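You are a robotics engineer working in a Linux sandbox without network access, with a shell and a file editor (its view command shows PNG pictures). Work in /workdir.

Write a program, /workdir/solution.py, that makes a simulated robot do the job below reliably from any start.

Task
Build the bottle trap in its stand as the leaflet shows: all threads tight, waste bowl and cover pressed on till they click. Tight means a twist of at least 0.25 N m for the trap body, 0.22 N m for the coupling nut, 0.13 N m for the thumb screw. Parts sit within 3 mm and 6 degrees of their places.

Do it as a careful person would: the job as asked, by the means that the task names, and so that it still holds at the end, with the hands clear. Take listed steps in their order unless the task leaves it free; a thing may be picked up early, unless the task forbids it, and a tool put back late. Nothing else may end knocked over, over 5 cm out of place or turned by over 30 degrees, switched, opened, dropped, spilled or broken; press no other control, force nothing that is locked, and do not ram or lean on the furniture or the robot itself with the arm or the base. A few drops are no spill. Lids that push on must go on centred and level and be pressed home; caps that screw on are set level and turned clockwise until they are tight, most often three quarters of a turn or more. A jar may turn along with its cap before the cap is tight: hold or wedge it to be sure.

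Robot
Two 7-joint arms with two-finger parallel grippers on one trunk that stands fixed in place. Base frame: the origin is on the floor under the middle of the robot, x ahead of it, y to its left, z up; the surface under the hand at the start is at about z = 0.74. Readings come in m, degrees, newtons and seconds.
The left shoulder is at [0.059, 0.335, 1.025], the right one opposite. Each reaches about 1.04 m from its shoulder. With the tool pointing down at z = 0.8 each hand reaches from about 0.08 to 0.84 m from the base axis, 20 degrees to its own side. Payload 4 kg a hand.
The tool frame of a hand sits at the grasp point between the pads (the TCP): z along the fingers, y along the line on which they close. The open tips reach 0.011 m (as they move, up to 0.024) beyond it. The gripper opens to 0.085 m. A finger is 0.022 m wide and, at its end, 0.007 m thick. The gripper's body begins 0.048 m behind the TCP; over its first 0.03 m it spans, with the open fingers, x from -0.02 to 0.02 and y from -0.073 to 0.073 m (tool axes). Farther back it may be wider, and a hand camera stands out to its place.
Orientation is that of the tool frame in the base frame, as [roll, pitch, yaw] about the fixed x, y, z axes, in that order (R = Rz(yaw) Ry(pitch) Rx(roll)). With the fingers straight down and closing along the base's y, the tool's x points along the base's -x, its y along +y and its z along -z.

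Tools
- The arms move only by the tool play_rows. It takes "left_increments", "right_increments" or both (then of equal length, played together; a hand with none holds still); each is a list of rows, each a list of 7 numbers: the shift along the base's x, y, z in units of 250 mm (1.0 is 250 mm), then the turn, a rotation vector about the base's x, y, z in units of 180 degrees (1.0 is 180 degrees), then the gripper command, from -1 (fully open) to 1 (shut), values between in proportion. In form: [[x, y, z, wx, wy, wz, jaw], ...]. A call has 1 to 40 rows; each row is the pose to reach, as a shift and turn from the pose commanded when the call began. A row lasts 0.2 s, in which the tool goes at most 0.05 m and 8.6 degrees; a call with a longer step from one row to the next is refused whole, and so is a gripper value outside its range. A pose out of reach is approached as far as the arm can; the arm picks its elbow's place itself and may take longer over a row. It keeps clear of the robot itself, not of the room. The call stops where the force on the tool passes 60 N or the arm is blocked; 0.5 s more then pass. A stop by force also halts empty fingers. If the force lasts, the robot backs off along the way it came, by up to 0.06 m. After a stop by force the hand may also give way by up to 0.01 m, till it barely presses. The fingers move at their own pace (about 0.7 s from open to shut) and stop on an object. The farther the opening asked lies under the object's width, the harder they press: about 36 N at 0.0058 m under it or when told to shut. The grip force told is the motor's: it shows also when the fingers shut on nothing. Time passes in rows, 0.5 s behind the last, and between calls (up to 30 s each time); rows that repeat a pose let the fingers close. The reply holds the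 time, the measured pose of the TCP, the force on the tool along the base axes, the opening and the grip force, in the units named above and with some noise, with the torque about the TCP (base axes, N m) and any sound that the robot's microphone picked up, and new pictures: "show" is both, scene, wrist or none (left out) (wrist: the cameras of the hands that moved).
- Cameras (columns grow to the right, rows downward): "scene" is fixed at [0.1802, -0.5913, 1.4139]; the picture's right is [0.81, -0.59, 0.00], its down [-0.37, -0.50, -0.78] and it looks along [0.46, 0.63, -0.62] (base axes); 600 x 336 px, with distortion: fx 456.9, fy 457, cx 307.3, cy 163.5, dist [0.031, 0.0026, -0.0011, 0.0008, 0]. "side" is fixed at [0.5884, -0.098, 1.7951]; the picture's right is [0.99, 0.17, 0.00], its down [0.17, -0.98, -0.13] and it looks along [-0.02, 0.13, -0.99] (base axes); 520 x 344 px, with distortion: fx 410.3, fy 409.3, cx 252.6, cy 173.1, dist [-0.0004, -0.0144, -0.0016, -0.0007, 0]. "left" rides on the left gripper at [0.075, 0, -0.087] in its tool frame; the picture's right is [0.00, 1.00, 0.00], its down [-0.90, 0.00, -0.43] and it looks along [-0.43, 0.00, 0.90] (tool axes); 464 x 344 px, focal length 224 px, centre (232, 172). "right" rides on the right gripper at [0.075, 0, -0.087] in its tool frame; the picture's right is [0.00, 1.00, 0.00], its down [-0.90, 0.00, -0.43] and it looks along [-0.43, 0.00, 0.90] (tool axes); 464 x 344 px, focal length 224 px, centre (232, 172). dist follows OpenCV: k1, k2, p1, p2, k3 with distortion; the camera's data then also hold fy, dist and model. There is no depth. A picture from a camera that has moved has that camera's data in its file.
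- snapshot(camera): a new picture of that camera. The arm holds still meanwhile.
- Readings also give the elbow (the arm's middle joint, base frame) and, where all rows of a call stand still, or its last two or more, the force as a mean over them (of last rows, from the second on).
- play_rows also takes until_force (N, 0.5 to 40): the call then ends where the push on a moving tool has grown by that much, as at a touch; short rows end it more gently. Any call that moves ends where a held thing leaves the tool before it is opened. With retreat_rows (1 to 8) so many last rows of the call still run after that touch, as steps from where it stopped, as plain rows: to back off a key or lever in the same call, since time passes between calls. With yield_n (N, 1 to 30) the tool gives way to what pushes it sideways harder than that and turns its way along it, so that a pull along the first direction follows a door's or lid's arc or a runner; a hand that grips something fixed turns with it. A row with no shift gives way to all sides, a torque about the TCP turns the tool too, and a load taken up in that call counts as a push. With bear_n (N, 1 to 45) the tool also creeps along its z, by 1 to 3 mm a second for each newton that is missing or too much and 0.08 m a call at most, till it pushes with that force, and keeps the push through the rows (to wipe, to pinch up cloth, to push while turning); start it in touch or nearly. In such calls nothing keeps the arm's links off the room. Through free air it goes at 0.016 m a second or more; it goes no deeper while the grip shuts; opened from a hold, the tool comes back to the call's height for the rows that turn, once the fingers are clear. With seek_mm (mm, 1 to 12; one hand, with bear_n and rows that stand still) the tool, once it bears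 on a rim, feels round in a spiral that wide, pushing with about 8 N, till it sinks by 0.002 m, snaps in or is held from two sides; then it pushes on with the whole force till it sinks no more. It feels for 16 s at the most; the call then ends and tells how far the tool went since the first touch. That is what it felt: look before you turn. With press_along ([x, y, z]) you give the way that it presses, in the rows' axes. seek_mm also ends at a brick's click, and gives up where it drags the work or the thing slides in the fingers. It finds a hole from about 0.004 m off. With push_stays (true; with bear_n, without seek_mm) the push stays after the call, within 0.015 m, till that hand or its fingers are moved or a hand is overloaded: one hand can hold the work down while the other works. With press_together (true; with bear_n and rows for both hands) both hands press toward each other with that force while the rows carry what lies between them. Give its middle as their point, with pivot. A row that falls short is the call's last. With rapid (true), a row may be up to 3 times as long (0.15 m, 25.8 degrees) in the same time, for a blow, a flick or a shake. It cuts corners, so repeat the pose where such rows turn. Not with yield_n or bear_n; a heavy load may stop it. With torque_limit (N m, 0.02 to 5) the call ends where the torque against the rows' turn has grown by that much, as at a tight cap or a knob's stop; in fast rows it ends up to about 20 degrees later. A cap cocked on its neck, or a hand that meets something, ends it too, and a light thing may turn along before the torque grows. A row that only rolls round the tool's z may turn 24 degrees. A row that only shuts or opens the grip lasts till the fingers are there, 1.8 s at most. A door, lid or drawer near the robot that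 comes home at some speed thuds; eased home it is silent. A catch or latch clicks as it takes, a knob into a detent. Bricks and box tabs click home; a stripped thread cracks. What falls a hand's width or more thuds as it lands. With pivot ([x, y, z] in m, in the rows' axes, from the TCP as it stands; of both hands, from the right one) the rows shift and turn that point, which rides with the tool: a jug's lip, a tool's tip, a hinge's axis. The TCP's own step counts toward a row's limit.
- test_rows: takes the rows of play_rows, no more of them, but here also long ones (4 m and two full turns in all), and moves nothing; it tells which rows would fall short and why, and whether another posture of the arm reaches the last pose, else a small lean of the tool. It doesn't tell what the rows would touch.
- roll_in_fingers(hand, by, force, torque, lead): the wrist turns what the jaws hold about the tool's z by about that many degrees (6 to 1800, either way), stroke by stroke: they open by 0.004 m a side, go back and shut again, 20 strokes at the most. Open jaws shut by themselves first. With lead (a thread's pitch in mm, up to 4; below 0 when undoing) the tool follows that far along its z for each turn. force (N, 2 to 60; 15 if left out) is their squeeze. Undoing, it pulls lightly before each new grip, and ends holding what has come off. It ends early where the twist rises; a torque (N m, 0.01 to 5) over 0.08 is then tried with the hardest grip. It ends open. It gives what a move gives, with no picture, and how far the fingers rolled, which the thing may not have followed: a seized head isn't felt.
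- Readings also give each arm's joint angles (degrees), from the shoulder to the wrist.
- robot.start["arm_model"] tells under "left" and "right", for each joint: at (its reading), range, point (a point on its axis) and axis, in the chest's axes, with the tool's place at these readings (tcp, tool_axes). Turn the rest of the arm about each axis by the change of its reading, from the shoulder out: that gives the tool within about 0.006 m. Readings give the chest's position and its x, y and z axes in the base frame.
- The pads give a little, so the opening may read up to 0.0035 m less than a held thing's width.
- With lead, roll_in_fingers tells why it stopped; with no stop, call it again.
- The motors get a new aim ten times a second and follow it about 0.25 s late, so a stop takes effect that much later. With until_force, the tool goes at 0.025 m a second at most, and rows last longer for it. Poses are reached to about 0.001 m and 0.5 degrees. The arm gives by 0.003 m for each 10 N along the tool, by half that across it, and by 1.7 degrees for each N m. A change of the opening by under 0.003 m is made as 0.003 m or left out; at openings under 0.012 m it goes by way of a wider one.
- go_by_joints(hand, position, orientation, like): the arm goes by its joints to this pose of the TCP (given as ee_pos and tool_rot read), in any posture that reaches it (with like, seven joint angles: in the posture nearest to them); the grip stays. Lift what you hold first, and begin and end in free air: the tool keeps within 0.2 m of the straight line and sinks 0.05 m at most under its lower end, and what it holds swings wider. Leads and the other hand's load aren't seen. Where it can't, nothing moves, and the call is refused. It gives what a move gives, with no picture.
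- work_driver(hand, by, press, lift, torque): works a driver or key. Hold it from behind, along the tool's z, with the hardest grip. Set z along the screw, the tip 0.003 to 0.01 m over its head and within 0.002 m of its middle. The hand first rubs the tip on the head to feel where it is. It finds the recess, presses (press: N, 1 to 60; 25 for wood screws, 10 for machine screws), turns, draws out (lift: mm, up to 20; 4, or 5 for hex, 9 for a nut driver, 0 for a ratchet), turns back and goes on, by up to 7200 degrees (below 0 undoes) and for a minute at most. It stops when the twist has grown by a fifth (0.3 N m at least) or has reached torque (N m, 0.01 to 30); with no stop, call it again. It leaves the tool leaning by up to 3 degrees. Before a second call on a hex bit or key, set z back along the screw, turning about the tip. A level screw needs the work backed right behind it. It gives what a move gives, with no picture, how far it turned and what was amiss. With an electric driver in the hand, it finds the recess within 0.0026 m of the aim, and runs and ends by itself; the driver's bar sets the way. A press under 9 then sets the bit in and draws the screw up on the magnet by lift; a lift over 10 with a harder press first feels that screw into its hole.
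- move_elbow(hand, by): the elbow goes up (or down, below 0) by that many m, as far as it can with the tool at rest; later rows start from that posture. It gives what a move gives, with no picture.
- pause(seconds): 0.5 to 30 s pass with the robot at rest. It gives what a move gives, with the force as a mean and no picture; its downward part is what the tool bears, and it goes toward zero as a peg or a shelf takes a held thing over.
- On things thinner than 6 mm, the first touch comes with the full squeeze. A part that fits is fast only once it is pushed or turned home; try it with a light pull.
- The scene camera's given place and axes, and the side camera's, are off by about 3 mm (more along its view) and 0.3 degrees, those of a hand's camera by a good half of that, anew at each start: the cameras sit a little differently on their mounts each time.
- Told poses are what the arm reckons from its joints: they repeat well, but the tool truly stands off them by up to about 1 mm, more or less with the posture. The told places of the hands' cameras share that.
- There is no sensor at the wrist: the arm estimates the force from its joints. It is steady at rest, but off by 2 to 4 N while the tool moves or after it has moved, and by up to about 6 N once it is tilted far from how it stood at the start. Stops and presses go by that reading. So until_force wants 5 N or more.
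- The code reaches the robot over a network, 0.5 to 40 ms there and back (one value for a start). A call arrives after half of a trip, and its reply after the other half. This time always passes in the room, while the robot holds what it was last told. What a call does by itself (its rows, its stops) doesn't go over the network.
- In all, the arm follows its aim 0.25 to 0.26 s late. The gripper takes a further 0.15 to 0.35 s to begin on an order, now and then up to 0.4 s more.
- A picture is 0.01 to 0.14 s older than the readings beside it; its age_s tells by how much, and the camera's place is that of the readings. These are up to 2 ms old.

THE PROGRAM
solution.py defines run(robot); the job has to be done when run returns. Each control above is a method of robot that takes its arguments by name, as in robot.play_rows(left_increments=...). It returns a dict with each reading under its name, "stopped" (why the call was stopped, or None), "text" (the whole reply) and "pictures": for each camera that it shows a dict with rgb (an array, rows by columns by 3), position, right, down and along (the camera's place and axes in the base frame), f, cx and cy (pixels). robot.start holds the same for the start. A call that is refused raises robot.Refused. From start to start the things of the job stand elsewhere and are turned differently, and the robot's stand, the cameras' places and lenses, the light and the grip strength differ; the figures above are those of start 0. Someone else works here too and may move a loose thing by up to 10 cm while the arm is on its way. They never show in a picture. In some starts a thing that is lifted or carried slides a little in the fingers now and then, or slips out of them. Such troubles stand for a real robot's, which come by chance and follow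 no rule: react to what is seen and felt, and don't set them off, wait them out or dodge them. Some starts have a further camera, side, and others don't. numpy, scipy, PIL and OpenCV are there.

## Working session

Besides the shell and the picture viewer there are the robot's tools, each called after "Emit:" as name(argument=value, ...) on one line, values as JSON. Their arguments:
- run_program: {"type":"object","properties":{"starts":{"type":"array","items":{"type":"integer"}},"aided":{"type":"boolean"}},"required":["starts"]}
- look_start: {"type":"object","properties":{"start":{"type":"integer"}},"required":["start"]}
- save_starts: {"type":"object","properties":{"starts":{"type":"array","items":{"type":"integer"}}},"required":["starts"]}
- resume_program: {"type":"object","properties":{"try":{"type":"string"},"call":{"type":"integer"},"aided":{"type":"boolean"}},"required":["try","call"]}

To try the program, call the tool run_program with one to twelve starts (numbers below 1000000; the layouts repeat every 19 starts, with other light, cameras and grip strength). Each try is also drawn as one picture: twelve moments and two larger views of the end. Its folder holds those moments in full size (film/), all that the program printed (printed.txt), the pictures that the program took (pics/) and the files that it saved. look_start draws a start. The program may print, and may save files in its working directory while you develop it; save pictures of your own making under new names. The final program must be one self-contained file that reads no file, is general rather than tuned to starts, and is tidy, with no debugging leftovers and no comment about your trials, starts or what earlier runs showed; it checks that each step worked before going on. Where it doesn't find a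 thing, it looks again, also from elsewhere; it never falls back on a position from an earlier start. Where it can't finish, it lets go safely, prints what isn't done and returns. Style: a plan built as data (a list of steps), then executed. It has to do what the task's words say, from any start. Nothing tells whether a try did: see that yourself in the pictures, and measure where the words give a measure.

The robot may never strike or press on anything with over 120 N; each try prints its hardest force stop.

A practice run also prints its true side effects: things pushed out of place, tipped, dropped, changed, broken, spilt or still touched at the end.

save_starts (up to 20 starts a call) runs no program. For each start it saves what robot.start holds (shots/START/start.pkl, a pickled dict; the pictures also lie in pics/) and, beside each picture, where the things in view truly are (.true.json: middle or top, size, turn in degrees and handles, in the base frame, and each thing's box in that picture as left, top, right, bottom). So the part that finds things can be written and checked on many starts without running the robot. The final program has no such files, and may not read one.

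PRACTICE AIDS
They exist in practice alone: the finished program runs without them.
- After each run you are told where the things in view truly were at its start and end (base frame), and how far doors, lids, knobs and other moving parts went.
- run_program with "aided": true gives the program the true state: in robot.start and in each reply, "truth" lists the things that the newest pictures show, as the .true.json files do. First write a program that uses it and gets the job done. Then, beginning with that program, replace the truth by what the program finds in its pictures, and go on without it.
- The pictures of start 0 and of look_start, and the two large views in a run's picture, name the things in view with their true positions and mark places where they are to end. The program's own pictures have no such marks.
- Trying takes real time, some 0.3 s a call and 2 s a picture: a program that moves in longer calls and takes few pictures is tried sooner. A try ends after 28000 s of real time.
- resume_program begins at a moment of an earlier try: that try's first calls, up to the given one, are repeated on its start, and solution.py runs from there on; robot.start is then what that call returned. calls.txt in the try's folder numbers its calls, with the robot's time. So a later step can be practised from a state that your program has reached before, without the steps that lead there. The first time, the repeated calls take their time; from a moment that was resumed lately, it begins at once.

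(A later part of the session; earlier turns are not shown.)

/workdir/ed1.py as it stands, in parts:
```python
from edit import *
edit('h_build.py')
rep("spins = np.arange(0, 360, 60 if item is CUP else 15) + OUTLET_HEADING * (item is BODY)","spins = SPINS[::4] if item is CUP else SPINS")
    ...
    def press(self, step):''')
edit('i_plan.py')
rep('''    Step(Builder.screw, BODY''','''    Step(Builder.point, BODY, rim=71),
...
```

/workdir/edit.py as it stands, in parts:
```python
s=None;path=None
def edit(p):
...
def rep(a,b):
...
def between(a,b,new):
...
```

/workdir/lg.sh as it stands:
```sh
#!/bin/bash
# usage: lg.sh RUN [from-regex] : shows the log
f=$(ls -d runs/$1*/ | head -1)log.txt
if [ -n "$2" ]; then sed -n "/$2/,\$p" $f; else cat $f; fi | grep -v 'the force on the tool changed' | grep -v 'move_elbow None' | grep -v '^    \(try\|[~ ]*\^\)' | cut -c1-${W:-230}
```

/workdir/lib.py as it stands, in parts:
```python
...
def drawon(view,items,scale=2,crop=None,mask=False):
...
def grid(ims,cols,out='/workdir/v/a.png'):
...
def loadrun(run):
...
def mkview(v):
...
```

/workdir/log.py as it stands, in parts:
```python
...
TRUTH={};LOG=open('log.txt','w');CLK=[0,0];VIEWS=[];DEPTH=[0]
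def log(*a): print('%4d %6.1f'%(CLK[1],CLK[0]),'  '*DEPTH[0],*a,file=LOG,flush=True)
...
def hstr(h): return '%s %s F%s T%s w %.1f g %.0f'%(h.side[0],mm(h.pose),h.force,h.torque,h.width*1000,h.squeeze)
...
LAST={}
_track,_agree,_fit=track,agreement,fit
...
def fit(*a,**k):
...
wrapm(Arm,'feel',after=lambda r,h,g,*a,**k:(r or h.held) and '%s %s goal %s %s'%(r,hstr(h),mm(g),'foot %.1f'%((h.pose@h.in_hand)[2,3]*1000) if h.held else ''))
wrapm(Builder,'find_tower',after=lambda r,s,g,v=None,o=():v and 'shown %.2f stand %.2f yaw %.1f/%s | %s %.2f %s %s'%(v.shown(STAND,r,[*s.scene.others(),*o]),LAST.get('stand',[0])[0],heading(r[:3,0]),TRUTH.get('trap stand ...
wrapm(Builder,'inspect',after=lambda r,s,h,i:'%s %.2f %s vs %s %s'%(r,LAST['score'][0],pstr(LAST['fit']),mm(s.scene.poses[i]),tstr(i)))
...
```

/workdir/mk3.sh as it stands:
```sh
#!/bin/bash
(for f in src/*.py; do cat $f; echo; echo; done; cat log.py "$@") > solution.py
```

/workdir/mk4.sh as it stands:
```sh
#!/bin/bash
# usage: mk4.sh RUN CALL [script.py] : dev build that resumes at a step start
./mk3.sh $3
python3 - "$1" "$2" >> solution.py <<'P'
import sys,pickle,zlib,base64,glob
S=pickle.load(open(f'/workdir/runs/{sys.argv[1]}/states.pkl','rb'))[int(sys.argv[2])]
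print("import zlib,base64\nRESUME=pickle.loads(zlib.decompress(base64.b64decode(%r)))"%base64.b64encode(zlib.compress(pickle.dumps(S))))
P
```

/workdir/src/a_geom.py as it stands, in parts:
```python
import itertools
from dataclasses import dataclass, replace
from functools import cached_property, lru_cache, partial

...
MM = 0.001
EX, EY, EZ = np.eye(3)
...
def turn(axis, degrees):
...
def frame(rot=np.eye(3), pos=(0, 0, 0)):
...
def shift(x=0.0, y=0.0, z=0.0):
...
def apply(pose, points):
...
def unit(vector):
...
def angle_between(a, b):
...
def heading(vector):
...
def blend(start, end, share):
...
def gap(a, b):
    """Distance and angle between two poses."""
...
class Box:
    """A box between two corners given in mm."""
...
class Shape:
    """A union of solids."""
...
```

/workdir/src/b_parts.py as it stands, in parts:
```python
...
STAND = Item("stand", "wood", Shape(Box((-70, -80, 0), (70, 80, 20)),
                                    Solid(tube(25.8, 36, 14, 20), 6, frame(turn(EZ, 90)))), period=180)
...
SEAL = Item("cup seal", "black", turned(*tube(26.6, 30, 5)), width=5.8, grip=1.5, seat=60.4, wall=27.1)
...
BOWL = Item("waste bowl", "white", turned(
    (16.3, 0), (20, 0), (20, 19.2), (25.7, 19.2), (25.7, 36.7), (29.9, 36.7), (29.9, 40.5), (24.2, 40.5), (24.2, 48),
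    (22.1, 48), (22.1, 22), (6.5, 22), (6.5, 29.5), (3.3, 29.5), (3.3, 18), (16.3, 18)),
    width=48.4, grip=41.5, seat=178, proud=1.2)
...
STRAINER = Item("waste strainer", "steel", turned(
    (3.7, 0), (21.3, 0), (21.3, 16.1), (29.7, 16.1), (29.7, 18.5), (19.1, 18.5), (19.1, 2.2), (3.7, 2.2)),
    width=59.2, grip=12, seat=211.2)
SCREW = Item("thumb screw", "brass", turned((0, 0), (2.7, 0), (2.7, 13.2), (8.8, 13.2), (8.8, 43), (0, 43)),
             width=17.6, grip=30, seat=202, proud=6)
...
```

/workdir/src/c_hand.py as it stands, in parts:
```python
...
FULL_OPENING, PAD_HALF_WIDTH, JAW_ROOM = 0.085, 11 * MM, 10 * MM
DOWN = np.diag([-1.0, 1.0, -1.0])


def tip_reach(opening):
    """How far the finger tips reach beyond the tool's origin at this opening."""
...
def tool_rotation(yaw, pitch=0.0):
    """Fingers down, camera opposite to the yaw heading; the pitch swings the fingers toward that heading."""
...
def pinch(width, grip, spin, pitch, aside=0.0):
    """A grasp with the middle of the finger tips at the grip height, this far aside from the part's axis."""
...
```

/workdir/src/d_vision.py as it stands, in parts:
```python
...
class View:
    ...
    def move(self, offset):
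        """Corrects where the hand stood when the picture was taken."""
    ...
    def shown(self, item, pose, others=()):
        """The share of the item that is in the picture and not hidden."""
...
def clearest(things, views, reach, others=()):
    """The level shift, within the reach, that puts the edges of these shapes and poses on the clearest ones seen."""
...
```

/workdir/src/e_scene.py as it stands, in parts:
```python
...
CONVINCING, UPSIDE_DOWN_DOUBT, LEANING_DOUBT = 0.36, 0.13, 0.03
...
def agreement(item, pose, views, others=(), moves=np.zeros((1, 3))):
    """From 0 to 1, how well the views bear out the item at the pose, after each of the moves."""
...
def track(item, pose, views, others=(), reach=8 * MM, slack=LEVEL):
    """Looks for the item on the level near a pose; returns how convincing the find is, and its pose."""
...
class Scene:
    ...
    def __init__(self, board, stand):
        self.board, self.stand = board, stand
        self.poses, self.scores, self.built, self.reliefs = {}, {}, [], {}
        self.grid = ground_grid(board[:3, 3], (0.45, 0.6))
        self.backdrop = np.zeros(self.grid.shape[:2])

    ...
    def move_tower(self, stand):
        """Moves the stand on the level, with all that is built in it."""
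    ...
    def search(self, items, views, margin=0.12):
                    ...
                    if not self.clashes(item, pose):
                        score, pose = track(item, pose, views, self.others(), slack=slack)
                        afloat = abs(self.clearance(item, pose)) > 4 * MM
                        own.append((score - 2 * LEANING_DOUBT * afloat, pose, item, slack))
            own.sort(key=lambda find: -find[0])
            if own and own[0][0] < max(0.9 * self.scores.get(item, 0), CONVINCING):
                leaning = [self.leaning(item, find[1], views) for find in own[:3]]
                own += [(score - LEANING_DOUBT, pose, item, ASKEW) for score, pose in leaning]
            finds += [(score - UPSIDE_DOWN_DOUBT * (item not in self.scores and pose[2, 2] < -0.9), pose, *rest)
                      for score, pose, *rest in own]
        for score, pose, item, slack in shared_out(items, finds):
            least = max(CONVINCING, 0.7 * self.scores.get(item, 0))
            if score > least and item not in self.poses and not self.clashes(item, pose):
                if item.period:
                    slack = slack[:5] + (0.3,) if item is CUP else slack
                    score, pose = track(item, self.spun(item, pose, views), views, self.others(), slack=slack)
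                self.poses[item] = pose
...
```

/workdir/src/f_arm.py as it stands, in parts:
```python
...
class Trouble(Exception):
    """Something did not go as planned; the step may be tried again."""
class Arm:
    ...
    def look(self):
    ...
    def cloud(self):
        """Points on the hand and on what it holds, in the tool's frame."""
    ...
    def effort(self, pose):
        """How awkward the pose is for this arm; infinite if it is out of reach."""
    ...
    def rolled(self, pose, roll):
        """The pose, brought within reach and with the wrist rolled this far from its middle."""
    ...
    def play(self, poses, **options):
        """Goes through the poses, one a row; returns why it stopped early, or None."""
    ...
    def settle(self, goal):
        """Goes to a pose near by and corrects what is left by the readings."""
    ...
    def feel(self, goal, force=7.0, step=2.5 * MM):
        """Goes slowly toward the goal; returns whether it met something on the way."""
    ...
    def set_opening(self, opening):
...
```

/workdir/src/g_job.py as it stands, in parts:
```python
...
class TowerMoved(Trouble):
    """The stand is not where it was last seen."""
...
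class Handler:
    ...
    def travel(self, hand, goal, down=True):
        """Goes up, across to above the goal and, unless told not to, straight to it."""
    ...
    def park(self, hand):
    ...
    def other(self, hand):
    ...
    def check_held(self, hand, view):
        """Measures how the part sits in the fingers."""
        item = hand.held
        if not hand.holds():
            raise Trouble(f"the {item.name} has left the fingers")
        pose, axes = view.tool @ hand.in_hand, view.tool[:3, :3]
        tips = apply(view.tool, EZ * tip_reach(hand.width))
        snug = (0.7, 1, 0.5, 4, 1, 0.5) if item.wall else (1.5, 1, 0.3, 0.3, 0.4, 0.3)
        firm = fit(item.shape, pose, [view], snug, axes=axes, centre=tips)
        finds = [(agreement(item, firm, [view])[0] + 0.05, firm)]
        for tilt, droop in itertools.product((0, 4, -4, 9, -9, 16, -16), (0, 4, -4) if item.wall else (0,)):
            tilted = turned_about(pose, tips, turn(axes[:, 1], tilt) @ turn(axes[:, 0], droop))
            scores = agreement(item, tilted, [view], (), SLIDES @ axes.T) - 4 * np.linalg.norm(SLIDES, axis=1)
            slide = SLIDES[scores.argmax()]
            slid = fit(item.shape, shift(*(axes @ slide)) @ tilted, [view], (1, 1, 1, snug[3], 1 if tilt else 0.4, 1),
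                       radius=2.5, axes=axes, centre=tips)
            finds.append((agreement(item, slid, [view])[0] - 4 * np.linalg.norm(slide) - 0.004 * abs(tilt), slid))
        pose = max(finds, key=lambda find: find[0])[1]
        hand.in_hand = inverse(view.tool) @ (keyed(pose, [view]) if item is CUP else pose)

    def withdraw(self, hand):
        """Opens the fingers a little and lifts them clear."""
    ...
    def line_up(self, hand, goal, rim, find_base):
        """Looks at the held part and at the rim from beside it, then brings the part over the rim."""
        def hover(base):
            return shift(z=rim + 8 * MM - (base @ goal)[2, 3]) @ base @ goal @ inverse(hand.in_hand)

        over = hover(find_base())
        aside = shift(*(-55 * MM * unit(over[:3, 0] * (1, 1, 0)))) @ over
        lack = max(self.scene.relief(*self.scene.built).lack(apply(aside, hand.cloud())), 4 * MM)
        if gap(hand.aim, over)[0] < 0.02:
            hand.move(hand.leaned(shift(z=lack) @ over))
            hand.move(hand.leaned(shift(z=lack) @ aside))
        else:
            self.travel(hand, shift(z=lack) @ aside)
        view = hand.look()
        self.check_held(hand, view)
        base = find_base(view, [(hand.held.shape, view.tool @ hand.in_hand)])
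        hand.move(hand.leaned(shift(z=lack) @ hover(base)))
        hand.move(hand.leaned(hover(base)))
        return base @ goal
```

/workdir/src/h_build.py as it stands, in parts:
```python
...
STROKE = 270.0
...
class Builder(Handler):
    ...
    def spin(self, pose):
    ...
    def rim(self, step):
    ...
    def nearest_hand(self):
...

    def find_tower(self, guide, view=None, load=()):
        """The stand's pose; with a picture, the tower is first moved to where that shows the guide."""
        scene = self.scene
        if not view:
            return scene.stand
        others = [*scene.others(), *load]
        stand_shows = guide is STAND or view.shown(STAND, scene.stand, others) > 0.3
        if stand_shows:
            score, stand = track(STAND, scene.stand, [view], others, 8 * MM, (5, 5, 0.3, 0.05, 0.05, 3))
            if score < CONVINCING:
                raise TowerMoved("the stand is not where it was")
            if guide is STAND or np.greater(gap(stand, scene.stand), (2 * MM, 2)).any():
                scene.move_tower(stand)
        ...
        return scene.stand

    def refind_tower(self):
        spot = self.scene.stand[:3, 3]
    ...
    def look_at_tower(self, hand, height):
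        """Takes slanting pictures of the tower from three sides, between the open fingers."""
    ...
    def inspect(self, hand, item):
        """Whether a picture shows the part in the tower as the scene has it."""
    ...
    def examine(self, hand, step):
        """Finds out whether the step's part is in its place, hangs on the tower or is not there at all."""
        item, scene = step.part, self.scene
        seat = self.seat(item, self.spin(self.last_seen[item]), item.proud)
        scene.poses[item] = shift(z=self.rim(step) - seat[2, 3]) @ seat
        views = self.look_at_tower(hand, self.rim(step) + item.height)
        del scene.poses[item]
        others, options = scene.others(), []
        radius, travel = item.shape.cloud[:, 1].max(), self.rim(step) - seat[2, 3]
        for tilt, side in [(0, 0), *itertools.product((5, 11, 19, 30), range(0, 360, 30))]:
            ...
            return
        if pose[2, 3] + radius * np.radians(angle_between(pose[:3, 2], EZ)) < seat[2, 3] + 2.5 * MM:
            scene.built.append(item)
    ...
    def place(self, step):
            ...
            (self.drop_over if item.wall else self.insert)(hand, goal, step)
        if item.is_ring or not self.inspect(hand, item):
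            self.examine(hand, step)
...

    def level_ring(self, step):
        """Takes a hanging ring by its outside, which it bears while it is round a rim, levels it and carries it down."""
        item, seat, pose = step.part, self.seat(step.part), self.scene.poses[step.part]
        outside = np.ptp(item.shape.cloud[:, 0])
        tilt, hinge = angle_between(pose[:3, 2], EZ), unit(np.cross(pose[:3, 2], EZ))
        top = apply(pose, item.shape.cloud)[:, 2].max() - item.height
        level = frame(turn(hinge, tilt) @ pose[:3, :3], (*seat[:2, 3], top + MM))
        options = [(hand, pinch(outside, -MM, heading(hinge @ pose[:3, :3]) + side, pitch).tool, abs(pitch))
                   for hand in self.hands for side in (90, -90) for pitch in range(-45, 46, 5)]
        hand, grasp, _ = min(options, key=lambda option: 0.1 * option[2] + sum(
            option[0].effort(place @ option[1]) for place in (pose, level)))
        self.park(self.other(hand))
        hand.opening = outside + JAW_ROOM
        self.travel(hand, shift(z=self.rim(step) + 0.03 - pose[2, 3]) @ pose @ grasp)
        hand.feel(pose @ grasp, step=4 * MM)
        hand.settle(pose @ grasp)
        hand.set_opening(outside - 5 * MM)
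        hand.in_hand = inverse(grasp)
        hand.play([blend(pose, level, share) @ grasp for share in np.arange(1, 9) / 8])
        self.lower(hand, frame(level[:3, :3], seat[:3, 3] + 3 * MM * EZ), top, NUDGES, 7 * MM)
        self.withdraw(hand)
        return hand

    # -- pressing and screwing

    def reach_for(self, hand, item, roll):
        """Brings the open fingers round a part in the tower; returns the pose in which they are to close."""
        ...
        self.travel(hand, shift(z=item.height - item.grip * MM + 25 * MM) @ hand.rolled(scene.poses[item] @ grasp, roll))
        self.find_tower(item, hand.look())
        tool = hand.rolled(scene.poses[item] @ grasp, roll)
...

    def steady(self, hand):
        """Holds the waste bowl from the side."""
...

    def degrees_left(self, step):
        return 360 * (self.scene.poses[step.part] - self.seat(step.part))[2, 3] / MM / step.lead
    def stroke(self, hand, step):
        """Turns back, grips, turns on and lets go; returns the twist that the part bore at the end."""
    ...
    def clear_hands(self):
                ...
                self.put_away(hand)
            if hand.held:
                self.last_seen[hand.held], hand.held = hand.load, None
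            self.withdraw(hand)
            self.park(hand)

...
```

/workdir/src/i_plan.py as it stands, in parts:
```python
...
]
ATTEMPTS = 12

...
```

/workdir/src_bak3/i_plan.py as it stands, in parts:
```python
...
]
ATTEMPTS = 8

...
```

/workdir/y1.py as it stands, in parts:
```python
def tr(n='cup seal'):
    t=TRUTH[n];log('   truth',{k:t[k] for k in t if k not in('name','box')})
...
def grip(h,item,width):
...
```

```bash
cd /workdir; cat > y2.py <<'E'
import random
def tr(h,tag,n='cup seal'):
    h.look();t=TRUTH[n];log('   ',tag,t['centre'],t['tilt'],hstr(h))
def fix(self,step,squash,pull,up):
    item, seat, pose = step.part, self.seat(step.part), self.scene.poses[step.part]
    outside = np.ptp(item.shape.cloud[:, 0])
    tilt, hinge = angle_between(pose[:3, 2], EZ), unit(np.cross(pose[:3, 2], EZ))
    high=-unit(pose[:3,2]*(1,1,0))
    pose=frame(pose[:3,:3],(*seat[:2,3],pose[2,3]))
    level = frame(turn(hinge, tilt) @ pose[:3, :3], pose[:3,3]+pull*MM*high+up*MM*EZ)
    options = [(hand, pinch(outside, -3*MM, heading(hinge @ pose[:3, :3]) + side, pitch).tool, abs(pitch))
               for hand in self.hands for side in (90, -90) for pitch in range(-45, 46, 5)]
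    hand, grasp, _ = min(options, key=lambda option: 0.1 * option[2] + sum(
        option[0].effort(place @ option[1]) for place in (pose, level)))
    self.park(self.other(hand))
    hand.opening = outside + JAW_ROOM
    self.travel(hand, shift(z=self.rim(step) + 0.03 - pose[2, 3]) @ pose @ grasp)
    hand.feel(pose @ grasp, step=4 * MM)
    hand.settle(pose @ grasp)
    hand.set_opening(outside - squash * MM);tr(hand,'clamped')
    hand.play([blend(pose, level, share) @ grasp for share in np.arange(1, 9) / 8]);tr(hand,'levelled')
    hand.set_opening(outside+JAW_ROOM);tr(hand,'open')
    self.withdraw(hand)
    return hand
def unseat(b,step):
    h=b.nearest_hand();b.park(b.other(h));S=b.scene.stand[:3,3]
    R=h.rolled(frame(DOWN,(*S[:2],0.85)),random.uniform(-100,100))[:3,:3]
    at=lambda z,w,d=(0,0):frame(R,[S[0]+d[0],S[1]+d[1],z+tip_reach(w)])
    h.opening=0.075;b.travel(h,at(0.87,0.06));h.settle(at(0.8168,0.06));h.set_opening(0.055);h.move(at(0.836,0.057),0.01)
    a=random.uniform(0,6.28);h.move(at(0.838,0.057,(0.002*np.cos(a),0.002*np.sin(a))));h.set_opening(0.075);b.withdraw(h)
    b.scene.built.remove(SEAL);b.examine(h,step)
def exp(b,step):
    for k in range(8):
        if SEAL in b.scene.built: unseat(b,step)
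        if SEAL in b.scene.built: continue
        h=fix(b,step,3,3,1);b.examine(h,step)
PLAN=PLAN[:3];PLAN[2]=replace(PLAN[2],skill=exp);ATTEMPTS=1
E
./mk4.sh 048_start1 184 y2.py
```

```text
(no output)
```

Emit:
resume_program(try="048_start1", call=184, aided=true)

```text
start 1: the program ran to its end; ended at 744 s after 344 calls; force stops 0; side effects: none; picture: runs/053_start1/film.png
truly, at the start (base frame, m): trap cup middle [0.459, -0.011, 0.785], turned -23.0 degrees; hair sieve middle [0.491, 0.117, 0.78], turned 179.0 degrees; cup seal middle [0.641, 0.131, 0.765], turned -90.0 degrees; dip pipe middle [0.547, 0.255, 0.819], turned 146.0 degrees; pipe washer middle [0.461, 0.221, 0.766], turned -90.0 degrees; slip ring middle [0.461, 0.306, 0.765], turned -90.0 degrees; waste gasket middle [0.551, -0.129, 0.765], turned -90.0 degrees; fibre washer middle [0.641, -0.129, 0.765], turned -90.0 degrees; waste strainer middle [0.487, -0.256, 0.765], turned -54.0 degrees; trap body middle [0.641, 0.241, 0.794], turned 90.0 degrees; coupling nut middle [0.641, 0.339, 0.77], turned 60.0 degrees; waste bowl middle [0.461, -0.129, 0.78], turned -90.0 degrees; thumb screw middle [0.662, -0.206, 0.765], turned 86.0 degrees; waste cover middle [0.632, -0.294, 0.765], turned -53.0 degrees; trap stand middle [0.586, 0.001, 0.773], turned -90.0 degrees; trap parts board middle [0.546, 0.001, 0.759], turned -90.0 degrees
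truly, at the end (base frame, m): trap cup middle [0.587, 0.0, 0.805], turned -90.0 degrees; hair sieve middle [0.588, 0.001, 0.819], turned -179.0 degrees; cup seal middle [0.587, 0.0, 0.818], turned -98.0 degrees; dip pipe middle [0.547, 0.255, 0.819], turned 146.0 degrees; pipe washer middle [0.461, 0.221, 0.766], turned -90.0 degrees; slip ring middle [0.461, 0.306, 0.765], turned -90.0 degrees; waste gasket middle [0.551, -0.129, 0.765], turned -90.0 degrees; fibre washer middle [0.641, -0.129, 0.765], turned -90.0 degrees; waste strainer middle [0.487, -0.256, 0.765], turned -54.0 degrees; trap body middle [0.641, 0.241, 0.794], turned 90.0 degrees; coupling nut middle [0.641, 0.339, 0.77], turned 60.0 degrees; waste bowl middle [0.461, -0.129, 0.78], turned -90.0 degrees; thumb screw middle [0.659, -0.206, 0.765], turned 169.0 degrees; waste cover middle [0.632, -0.294, 0.765], turned -53.0 degrees; brown mailer left front ear middle [0.42, -0.561, 0.741], turned to -0.0 degrees (shut 90.0, open 0.0); brown mailer left inner wall middle [0.509, -0.483, 0.741], turned to 0.0 degrees (shut 90.0, open 0.0)
truly, parts that move: brown mailer left front ear turns from 90 (shut) to 0 (open) degrees: -0 at the start, -0 to -0 on the way, -0 at the end; brown mailer left inner wall turns from 90 (shut) to 0 (open) degrees: 0 at the start, 0 to 0 on the way, 0 at the end
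The bottle trap is built.
```

```bash
cd /workdir; W=200 ./lg.sh 053_start1
```

```text
  15  287.2      clamped [0.586, -0.001, 0.832] 20 r [584.4  -3.3 842. ] F[0.4 0.4 4. ] T[-0.25  0.13  0.01] w 59.2 g 5
  18  291.2      levelled [0.59, 0.003, 0.833] 3 r [590.8   2.2 842.8] F[-0.5  0.   3.2] T[-0.27  0.05  0.02] w 59.2 g 5
  21  293.4      open [0.587, 0.001, 0.827] 9 r [590.8   2.2 842.8] F[0.4 0.2 2.8] T[-0.26  0.03  0.01] w 69.9 g 0
  36  315.3  examine: False 0.43/0.45 [587.1  -0.2 825.9] yaw -0.1 tilt 13.0 TRUE [587.   1.] yaw -99.0 tilt 9 z [0.819, 0.836]
  50  335.0      clamped [0.589, 0.002, 0.828] 9 r [587.8  -3.5 842.2] F[-1.4  0.8  2. ] T[-0.12 -0.07 -0.01] w 58.8 g 6
  53  338.2      levelled [0.589, 0.005, 0.829] 6 r [587.8   3.  843. ] F[ 0.9 -1.2  1. ] T[-0.18  0.13  0.1 ] w 58.8 g 4
  56  340.3      open [0.586, 0.001, 0.818] 0 r [587.8   3.  843. ] F[ 1.  -0.9  1.1] T[-0.19  0.12  0.1 ] w 70.3 g 0
  70  360.1  examine: True 0.33/0.45 [587.9   0.  816.1] yaw -0.1 tilt 0.0 TRUE [586.   1.] yaw -102.0 tilt 0 z [0.816, 0.821]
  91  389.4  examine: False 0.41/0.45 [584.8   0.3 828.7] yaw 1.4 tilt 20.2 TRUE [585.   3.] yaw -103.0 tilt 20 z [0.815, 0.846]
 104  412.0      clamped [0.584, 0.001, 0.832] 21 l [583.3   3.5 843.7] F[ 0.1 -0.1 -0.7] T[-0.04  0.02  0.  ] w 59.6 g 5
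 107  415.2      levelled [0.587, -0.001, 0.834] 1 l [590.4  -0.9 845.8] F[-1.5  1.1 -0.5] T[-0.09 -0.03 -0.24] w 59.6 g 6
 110  417.4      open [0.586, 0.001, 0.828] 10 l [590.4  -1.3 845.9] F[-0.4  0.4 -0.7] T[-0.01  0.02 -0.22] w 69.9 g 0
 125  437.6  examine: False 0.45/0.45 [587.1   0.6 824.3] yaw -0.3 tilt 7.1 TRUE [586.   1.] yaw -104.0 tilt 10 z [0.818, 0.837]
 138  456.4      clamped [0.587, 0.0, 0.828] 10 r [586.2  -1.1 839.6] F[ 0.4 -0.7  1.6] T[ 0.    0.11 -0.02] w 58.4 g 3
 141  459.6      levelled [0.589, 0.003, 0.83] 5 r [590.    2.2 841.5] F[ 0.5 -1.4  3.4] T[ 0.01  0.27 -0.01] w 58.4 g 2
 144  461.6      open [0.586, 0.001, 0.818] 0 r [590.    2.2 841.5] F[ 1.4 -1.2  2.9] T[ 0.02  0.25 -0.01] w 69.9 g 0
 158  481.1  examine: False 0.45/0.45 [585.6  -0.7 817.4] yaw -0.2 tilt 2.5 TRUE [586.   1.] yaw -105.0 tilt 0 z [0.816, 0.821]
 172  503.6      clamped [0.586, 0.0, 0.819] 0 l [587.9   0.8 834.5] F[1.4 1.2 1.8] T[ 0.06  0.05 -0.23] w 59.2 g 6
 175  506.8      levelled [0.587, -0.001, 0.82] 2 l [590.3  -0.2 835.2] F[-0.9  3.4  1.5] T[-0.01  0.05 -0.14] w 58.8 g 6
 178  509.8      open [0.586, 0.0, 0.818] 0 l [589.7   0.1 834.9] F[ 0.4  0.3 -0.2] T[-0.1   0.18 -0.21] w 70.8 g 0
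 192  530.0  examine: True 0.42/0.45 [587.9   0.  816.1] yaw -0.1 tilt 0.0 TRUE [586.   0.] yaw -106.0 tilt 0 z [0.816, 0.821]
 219  569.6  examine: False 0.39/0.45 [587.    1.2 829.2] yaw -2.4 tilt 21.5 TRUE [588.   3.] yaw -104.0 tilt 23 z [0.812, 0.848]
 233  591.8      clamped [0.589, 0.002, 0.831] 24 l [590.7   4.8 844.1] F[-2.2  2.4  0.1] T[-0.22  0.14 -0.2 ] w 59.6 g 6
 236  595.1      levelled [0.587, -0.001, 0.834] 6 l [586.   -2.5 846.6] F[0.2 0.4 0.3] T[ 0.1   0.06 -0.15] w 59.6 g 5
 239  597.3      open [0.587, 0.0, 0.829] 12 l [586.   -2.5 846.7] F[ 0.5 -0.2  0.1] T[ 0.08  0.06 -0.15] w 69.9 g 0
 252  615.4  examine: False 0.47/0.45 [588.2   0.4 824.4] yaw -0.1 tilt 12.0 TRUE [587.   0.] yaw -104.0 tilt 12 z [0.819, 0.839]
 264  632.4      clamped [0.587, -0.002, 0.83] 12 l [591.5   0.5 840.4] F[0.3 0.3 0.4] T[ 0.25  0.05 -0.25] w 59.2 g 6
 267  635.5      levelled [0.583, -0.002, 0.83] 2 l [584.8  -0.6 841.3] F[ 0.7  0.5 -0.5] T[-0.02  0.18 -0.12] w 59.2 g 6
 270  637.7      open [0.586, 0.001, 0.818] 0 l [584.7  -0.6 841.3] F[ 0.5  0.  -0.5] T[-0.03  0.19 -0.12] w 70.8 g 0
 284  657.0  examine: True 0.44/0.45 [587.9   0.  816.1] yaw -0.1 tilt 0.0 TRUE [586.   1.] yaw -100.0 tilt 0 z [0.816, 0.821]
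 311  696.1  examine: False 0.42/0.45 [587.9   0.9 830.1] yaw -1.1 tilt 20.5 TRUE [588.   3.] yaw -100.0 tilt 23 z [0.816, 0.846]
 321  713.5      clamped [0.588, 0.003, 0.831] 23 l [589.    5.6 844.9] F[ 0.6 -0.4 -1.2] T[-0.08  0.01 -0.11] w 59.6 g 5
 324  716.6      levelled [0.587, -0.001, 0.834] 5 l [587.6  -2.8 847.5] F[-0.5  2.2 -0.3] T[-0.25  0.24 -0.13] w 59.6 g 6
 327  719.0      open [0.587, 0.0, 0.818] 0 l [587.6  -2.9 847.5] F[-0.4  1.2 -0.9] T[-0.27  0.23 -0.13] w 69.9 g 0
 340  737.3  examine: True 0.40/0.45 [587.9   0.  816.1] yaw -0.1 tilt 0.0 TRUE [587.   0.] yaw -98.0 tilt 0 z [0.816, 0.821]
 343  744.2  settle [0.9 0.4 0.3 0.3 0.6 0.4 0.3 0.5 0.3 0.3 0.2]
```

```bash
cd /workdir; W=200 ./lg.sh 048_start1 '==== thumb screw' | sed -n 1,26p; cat > u11.py <<'E'
from lib import *
V=loadrun('048_start1');ims=[]
for v in V:
    if 1471<v['call']<1530:
        w=mkview(v);it=[(SCREW.shape,v['tool']@v['in_hand'])] if v['held'] else [(SCREW.shape,v['poses']['thumb screw'])] if 'thumb screw' in v['poses'] else []
        print(v['call'],v['side'],v['held']);ims.append(drawon(w,it,1.0 if 0 else 1.4,crop=(70,40,400,344)))
grid(ims[:6],3)
E
python3 u11.py
```

```text
1471 1791.3  place ==== thumb screw
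1471 1791.3    pick thumb screw right pitch 50 w 18 cost 3.8 posture [ 0.57 55.08 55.87] -> [   0.45   33.48 -103.34]
1476 1800.2      confirm: 0.56/0.68 [ 666.  -186.   764.9] yaw 169.2 tilt 90.0 TRUE [ 660. -206.] yaw 169.0 tilt 90 z [0.754, 0.776]
1479 1803.0      confirm: 0.69/0.68 [ 663.8 -184.7  765.1] yaw 168.9 tilt 90.0 TRUE [ 660. -206.] yaw 169.0 tilt 90 z [0.754, 0.776]
1495 1815.8      grip: r [ 654.1 -232.1  784. ] F[-2.4  0.8 -1.5] T[ 0.   -0.43 -0.43] w 18.1 g 35
1501 1826.4    check_held: in hand [-18.    0.2  56.8] axis [ 32.29   0.11 -47.34] | [564.6 -37.4 995.5] yaw -30.3 tilt 16.2 TRUE [558. -47.] yaw -104.0 tilt 1 z [0.998, 1.041]
1501 1826.4    find_tower: shown 0.00 stand 0.74 yaw -0.2/-90.0 | waste strainer 0.72 [585.5  -1.8 966.9] yaw 14.9 tilt 0.0 TRUE [586.   1.] yaw -39.0 tilt 0 z [0.967, 0.986]
1511 1837.7    feel: True r [ 576.3  -16.4 1020.6] F[-1.7  0.5 -1.4] T[ 0.03 -0.33 -0.47] w 17.6 g 35 goal [ 576.6  -16.4 1016.8] foot 963.5
1511 1837.7    let_go  part [584.9  -1.7 963.5] yaw -30.2 tilt 0.3
1515 1840.8    inspect: True 0.37 [585.5  -2.  964.2] yaw -30.2 tilt 0.2 vs [585.5  -1.8 963.7] TRUE [585.   1.] yaw -98.0 tilt 57 z [0.963, 1.004]
1515 1840.8  screw ==== thumb screw
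1520 1851.7    find_tower: shown 0.00 stand 0.74 yaw -0.2/-90.0 | waste bowl 0.32 [587.8  -0.6 933.6] yaw -0.2 tilt 0.0 TRUE [587.   1.] yaw -91.0 tilt 0 z [0.934, 0.982]
1533 1868.9    find_tower: shown 0.57 stand 0.50 yaw -0.2/-90.0 | thumb screw 0.21 [583.5  -3.8 963.7] yaw -30.2 tilt 0.0 TRUE [584.  -1.] yaw -98.0 tilt 57 z [0.963, 1.004]
1550 1883.8        ! play_rows stopped in row 1 (right hand): the held thing left the tool; the commanded pose is now the measured one
1550 1883.8  recover #### Trouble('the fingers missed the thumb screw')
1558 1894.6    ! play_rows None heard: thud, thud
1559 1898.4    ! play_rows None heard: thud
1560 1901.1  screw ==== thumb screw
1564 1908.5  recover #### TowerMoved('the waste bowl is not where it was')
1582 1939.6  screw ==== thumb screw
1587 1952.2  recover #### TowerMoved('the waste bowl is not where it was')
1604 1981.2  screw ==== thumb screw
1610 1994.6  recover #### TowerMoved('the waste bowl is not where it was')
1629 2025.7  screw ==== thumb screw
1634 2038.2  recover #### TowerMoved('the waste bowl is not where it was')
1651 2067.5  screw ==== thumb screw
1476 right None
1479 right None
1501 right thumb screw
1515 right None
1520 left None
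```

View /workdir/v/a.png

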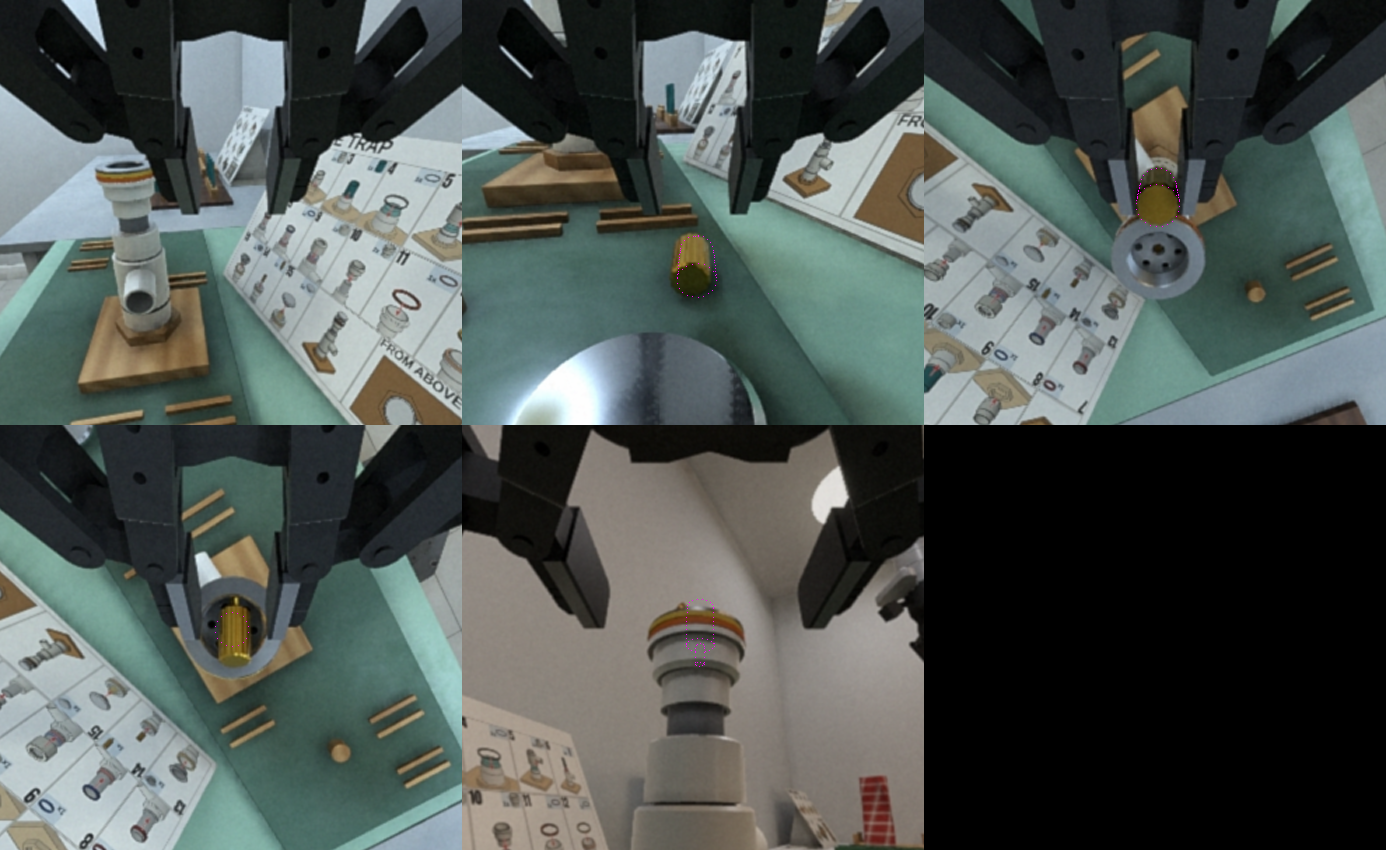

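```bash
cd /workdir; cat edit.py; cp -r src src_bak4; python3 - <<'E'
from edit import *
edit('h_build.py')
between('    def level_ring(self, step):','    # -- pressing and screwing','''    def level_ring(self, step):
        """Pins the sides of a hanging ring to the rim, turns it level, draws its high side over the edge and down."""
        item, seat, pose = step.part, self.seat(step.part), self.scene.poses[step.part]
        outside, pose = np.ptp(item.shape.cloud[:, 0]), frame(pose[:3, :3], (*seat[:2, 3], pose[2, 3]))
        hinge = unit(np.cross(pose[:3, 2], EZ))
        rot = turn(hinge, angle_between(pose[:3, 2], EZ)) @ pose[:3, :3]
        level = frame(rot, pose[:3, 3] + MM * EZ + 2.5 * MM * np.cross(hinge, EZ))
        options = [(hand, pinch(outside, -1.5 * MM, heading(hinge @ pose[:3, :3]) + side, pitch).tool, abs(pitch))
                   for hand in self.hands for side in (90, -90) for pitch in range(-45, 46, 5)]
        hand, grasp, _ = min(options, key=lambda option: 0.1 * option[2] + sum(
            option[0].effort(place @ option[1]) for place in (pose, level)))
        self.park(self.other(hand))
        hand.opening = outside + JAW_ROOM
        self.travel(hand, shift(z=self.rim(step) + 0.03 - pose[2, 3]) @ pose @ grasp)
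        hand.feel(pose @ grasp, step=4 * MM)
        hand.settle(pose @ grasp)
        hand.set_opening(outside - 3 * MM)
        hand.play([blend(pose, level, share) @ grasp for share in np.arange(1, 9) / 8])
        lowest = min(level[2, 3], max(seat[2, 3] + 2.5 * MM, level[2, 3] - 15 * MM))
        hand.feel(frame(rot, (*seat[:2, 3], lowest)) @ grasp, 12, 1.5 * MM)
        hand.set_opening(outside + JAW_ROOM)
        self.withdraw(hand)
        return hand

''')
edit(None)
E
python3 -c "
import numpy as np
EZ=np.array([0,0,1.]);n=np.array([0.3,0,0.95]);h=np.cross(n,EZ);print(np.cross(h,EZ),'should point to high side = -x')"
```

```text
s=None;path=None
def edit(p):
    global s,path
    if path: open(path,'w').write(s)
    path=p and ('/workdir/'+p if p=='log.py' else '/workdir/src/'+p);s=path and open(path).read()
def rep(a,b):
    global s
    assert a in s,a
    s=s.replace(a,b)
def between(a,b,new):
    global s
    i=s.index(a);j=s.index(b,i) if b else len(s);s=s[:i]+new+s[j:]
[-0.3  0.   0. ] should point to high side = -x
```

```bash
cd /workdir; python3 - <<'E'
from edit import *
edit('h_build.py')
between('    def find_tower(self','    def refind_tower','''    def find_tower(self, guide, views=(), load=()):
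        """The stand's pose; with pictures, the tower is first moved to where they show the guide."""
        scene = self.scene
        if not views:
            return scene.stand
        others = [*scene.others(), *load]
        stand_shows = guide is STAND or max(view.shown(STAND, scene.stand, others) for view in views) > 0.3
        if stand_shows:
            score, stand = track(STAND, scene.stand, views, others, 8 * MM, (5, 5, 0.3, 0.05, 0.05, 3))
            if score < CONVINCING:
                raise TowerMoved("the stand is not where it was")
            if guide is STAND or np.greater(gap(stand, scene.stand), (2 * MM, 2)).any():
                scene.move_tower(stand)
        if guide is not STAND:
            pose, others = scene.poses[guide], [*scene.others(guide), *load]
            topmost = [(item.shape, scene.poses[item]) for item in {guide, *scene.built[-3:]}]
            found = clearest(topmost, views, 4 * MM, load) @ pose
            found = fit(guide.shape, found, views, (1, 1, 0.3, 0.05, 0.05, 0.05), others, 2)
            if not stand_shows and agreement(guide, found, views, others)[0] < 0.35 * scene.scores[guide]:
                raise TowerMoved(f"the {guide.name} is not where it was")
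            scene.move_tower(shift(*(found - pose)[:2, 3]) @ scene.stand)
        return scene.stand

''')
rep('''        seat = self.seat(item, self.spin(self.last_seen[item]), item.proud)
        scene.poses[item] = shift(z=self.rim(step) - seat[2, 3]) @ seat
        views = self.look_at_tower(hand, self.rim(step) + item.height)
        del scene.poses[item]
        others, options = scene.others(), []
''','''        scene.poses[item] = self.seat(item, above=step.rim - item.seat)
        try:
            views = self.look_at_tower(hand, self.rim(step) + item.height)
        finally:
            del scene.poses[item]
        self.find_tower(step.guide, views)
        seat, others, options = self.seat(item, self.spin(self.last_seen[item]), item.proud), scene.others(), []
''')
rep("< seat[2, 3] + 2.5 * MM:","< seat[2, 3] + (4 if item.wall else 2.5) * MM:")
rep("if item.is_ring or not self.inspect(hand, item):","if item.is_ring or item is SCREW or not self.inspect(hand, item):")
rep("self.find_tower(item, hand.look())","self.find_tower(item, [hand.look()], [(HAND_BULK, self.other(hand).pose)])")
between('    def steady(self, hand):','    def degrees_left','''    @contextmanager
    def steadying(self, hand):
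        """Holds the waste bowl from the side, the camera above the fingers, while something else is done."""
        scene = self.scene

        def hold(yaw):
            rot = tool_rotation(yaw, -90)
            return frame(rot, apply(scene.poses[BOWL], EZ * 20 * MM) - 8 * MM * rot[:, 2])

        yaw = min(hand.outward * np.arange(60, 165, 15), key=lambda yaw: hand.effort(hold(yaw)))
        self.park(self.other(hand))
        hand.opening = 0.075
        self.travel(hand, hold(yaw) @ shift(z=-0.08))
        self.find_tower(STRAINER, [hand.look()])
        try:
            hand.settle(hold(yaw) @ shift(z=-0.04))
            hand.feel(hold(yaw), step=4 * MM)
            hand.grip(BOWL, 0.05)
            yield
        finally:
            self.withdraw(self.other(hand))
            hand.set_opening(0.075)
            hand.move(hand.aim @ shift(z=-0.08))

    def screw(self, step):
        """Turns a part clockwise, stroke by stroke, until it has twice borne well over the twist that it needs."""
        hand, proofs = self.nearest_hand(), 0
        self.park(self.other(hand))
        with self.steadying(self.other(hand)) if step.steadied else nullcontext():
            self.reach_for(hand, step.part, -STROKE / 2)
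            for _ in range(16):
                proofs += self.stroke(hand, step) > 1.3 * step.torque
                if proofs == 2:
                    break
        self.withdraw(hand)
        if proofs < 2 or self.degrees_left(step) > 180:
            raise Trouble(f"the {step.part.name} is not tight")

''')
rep('''            if hand.held:
                self.last_seen[hand.held], hand.held = hand.load, None
''','''            if hand.held:
                self.scene.fallen.add(hand.held)
                self.last_seen[hand.held], hand.held = hand.load, None
''')
edit('a_geom.py')
rep("import itertools\n","import itertools\nfrom contextlib import contextmanager, nullcontext\n")
edit('c_hand.py')
rep("DOWN = np.diag([-1.0, 1.0, -1.0])\n","DOWN = np.diag([-1.0, 1.0, -1.0])\nHAND_BULK = Shape(Box((-45, -76, -360), (98, 76, -25)))\n")
edit('e_scene.py')
rep("self.poses, self.scores, self.built, self.reliefs = {}, {}, [], {}","self.poses, self.scores, self.built, self.fallen, self.reliefs = {}, {}, [], set(), {}")
rep("(item not in self.scores and pose[2, 2] < -0.9)","(item not in self.fallen and pose[2, 2] < -0.9)")
edit('g_job.py')
rep("base = find_base(view, [","base = find_base([view], [")
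rep('''        for tilt, droop in itertools.product((0, 4, -4, 9, -9, 16, -16), (0, 4, -4) if item.wall else (0,)):
''','''        tilts = (0,) if item is SCREW else (0, 4, -4, 9, -9, 16, -16)
        for tilt, droop in itertools.product(tilts, (0, 4, -4) if item.wall else (0,)):
''')
edit('i_plan.py')
rep("ATTEMPTS = 12","ATTEMPTS = 8")
edit('log.py')
rep("v.shown(STAND,r,[*s.scene.others(),*o])","v[0].shown(STAND,r,[*s.scene.others(),*o])")
rep("_agree(g,LAST['fit'],[v],","_agree(g,LAST['fit'],v,")
edit(None)
E
sed -i 's/^ATTEMPTS.*//' y2.py; echo 'ATTEMPTS=2' > y0.py; ./mk4.sh 048_start1 1471 y0.py
```

```text
(no output)
```

Emit:
resume_program(try="048_start1", call=1471, aided=true)

```text
start 1: the program ran to its end; ended at 1845 s after 12 calls; force stops 1, the hardest at 60 N; side effects: st gasket on the floor; picture: runs/054_start1/film.png
truly, at the start (base frame, m): trap cup middle [0.459, -0.011, 0.785], turned -23.0 degrees; hair sieve middle [0.491, 0.117, 0.78], turned 179.0 degrees; cup seal middle [0.641, 0.131, 0.765], turned -90.0 degrees; dip pipe middle [0.547, 0.255, 0.819], turned 146.0 degrees; pipe washer middle [0.461, 0.221, 0.766], turned -90.0 degrees; slip ring middle [0.461, 0.306, 0.765], turned -90.0 degrees; waste gasket middle [0.551, -0.129, 0.765], turned -90.0 degrees; fibre washer middle [0.641, -0.129, 0.765], turned -90.0 degrees; waste strainer middle [0.487, -0.256, 0.765], turned -54.0 degrees; trap body middle [0.641, 0.241, 0.794], turned 90.0 degrees; coupling nut middle [0.641, 0.339, 0.77], turned 60.0 degrees; waste bowl middle [0.461, -0.129, 0.78], turned -90.0 degrees; thumb screw middle [0.662, -0.206, 0.765], turned 86.0 degrees; waste cover middle [0.632, -0.294, 0.765], turned -53.0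 degrees; trap stand middle [0.586, 0.001, 0.773], turned -90.0 degrees; trap parts board middle [0.546, 0.001, 0.759], turned -90.0 degrees
truly, at the end (base frame, m): trap cup middle [0.596, -0.004, 0.812], turned 35.0 degrees; hair sieve middle [0.606, -0.013, 0.817], turned -90.0 degrees; cup seal middle [0.549, 0.1, 0.771], turned 3.0 degrees; dip pipe middle [0.453, 0.047, 0.775], turned 69.0 degrees; pipe washer middle [0.461, 0.221, 0.766], turned -90.0 degrees; slip ring middle [0.461, 0.306, 0.765], turned -90.0 degrees; waste gasket middle [0.234, -0.153, 0.002], turned -95.0 degrees; fibre washer middle [0.641, -0.129, 0.765], turned -90.0 degrees; waste strainer middle [0.471, -0.262, 0.765], turned -46.0 degrees; trap body middle [0.359, 0.093, 0.765], turned 75.0 degrees; coupling nut middle [0.641, 0.339, 0.77], turned 60.0 degrees; waste bowl middle [0.54, 0.134, 0.785], turned 56.0 degrees; thumb screw middle [0.66, -0.206, 0.765], turned 169.0 degrees; waste cover middle [0.632, -0.294, 0.765], turned -53.0 degrees; fudge box middle [0.596, -0.412, 0.749], turned -3.0 degrees; leaflet middle [0.854, -0.015, 0.873], turned -76.0 degrees
truly, parts that move: brown mailer left front ear turns from 90 (shut) to 0 (open) degrees: -0 at the start, -0 to -0 on the way, -0 at the end; brown mailer left inner wall turns from 90 (shut) to 0 (open) degrees: 0 at the start, 0 to 0 on the way, 0 at the end
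EXC KeyError('thumb screw')
```

```bash
cd /workdir; W=200 ./lg.sh 054_start1
```

```text
   2 1828.5  place ==== thumb screw
   2 1828.5    pick thumb screw right pitch 50 w 18 cost 3.8 posture [ 0.57 55.09 55.89] -> [   0.45   33.49 -103.33]
   3 1832.2      SHORT r [ 590.9  -86.6 1047.2] F[-1.5 -0.3 -1.5] T[ 0.03 -0.27 -0.08] w 27.9 g 0 near 9 31 [ 610.5  -80.8 1033.6] gap [ 24.51 111.86] posture [ 0.65 78.4  29.73] last [ 657.1 -233.2 1
   3 1832.2  recover #### Trouble('the right hand did not arrive (it fell short)')
   7 1839.1  place ==== thumb screw
   7 1839.1    pick thumb screw right pitch 50 w 18 cost 4.8 posture [ 0.57 55.09 55.89] -> [   0.45   33.49 -103.33]
  11 1845.4  Traceback (most recent call last):
  File "solution.py", line 1982, in run
    START[0]=robot.start;_run(Spy(robot))
  File "solution.py", line 1870, in run
    trouble = persist(robot, partial(step.skill, builder, step), partial(builder.recover, step))
  File "solution.py", line 1858, in persist
    action()
  File "solution.py", line 1912, in g
  File "solution.py", line 1593, in place
    hand, goal = self.fetch(step)
  File "solution.py", line 1640, in fetch
    self.pick(item, way)
  File "solution.py", line 1912, in g
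  File "solution.py", line 1336, in pick
    self.confirm(hand.look(), item)
  File "solution.py", line 1915, in g
    m=after(r,*a,**k)
  File "solution.py", line 1937, in <lambda>
    wrapm(Handler,'confirm',after=lambda r,s,v,i,**k:'%.2f/%.2f %s %s'%(LAST[i.name][0],s.scene.scores[i],pstr(s.scene.poses[i]),tstr(i)))
KeyError: 'thumb screw'

  11 1845.4  settle []
```

```bash
cd /workdir; sed -i "s/'%.2f\/%.2f %s %s'%(LAST\[i.name\]\[0\]/'%.2f\/%.2f %s %s'%(LAST.get(i.name,[0])[0]/" log.py; echo 'ATTEMPTS=4' > y0.py; ./mk3.sh y0.py; python3 -c "import solution" && rm -f log.txt
```

```text
(no output)
```

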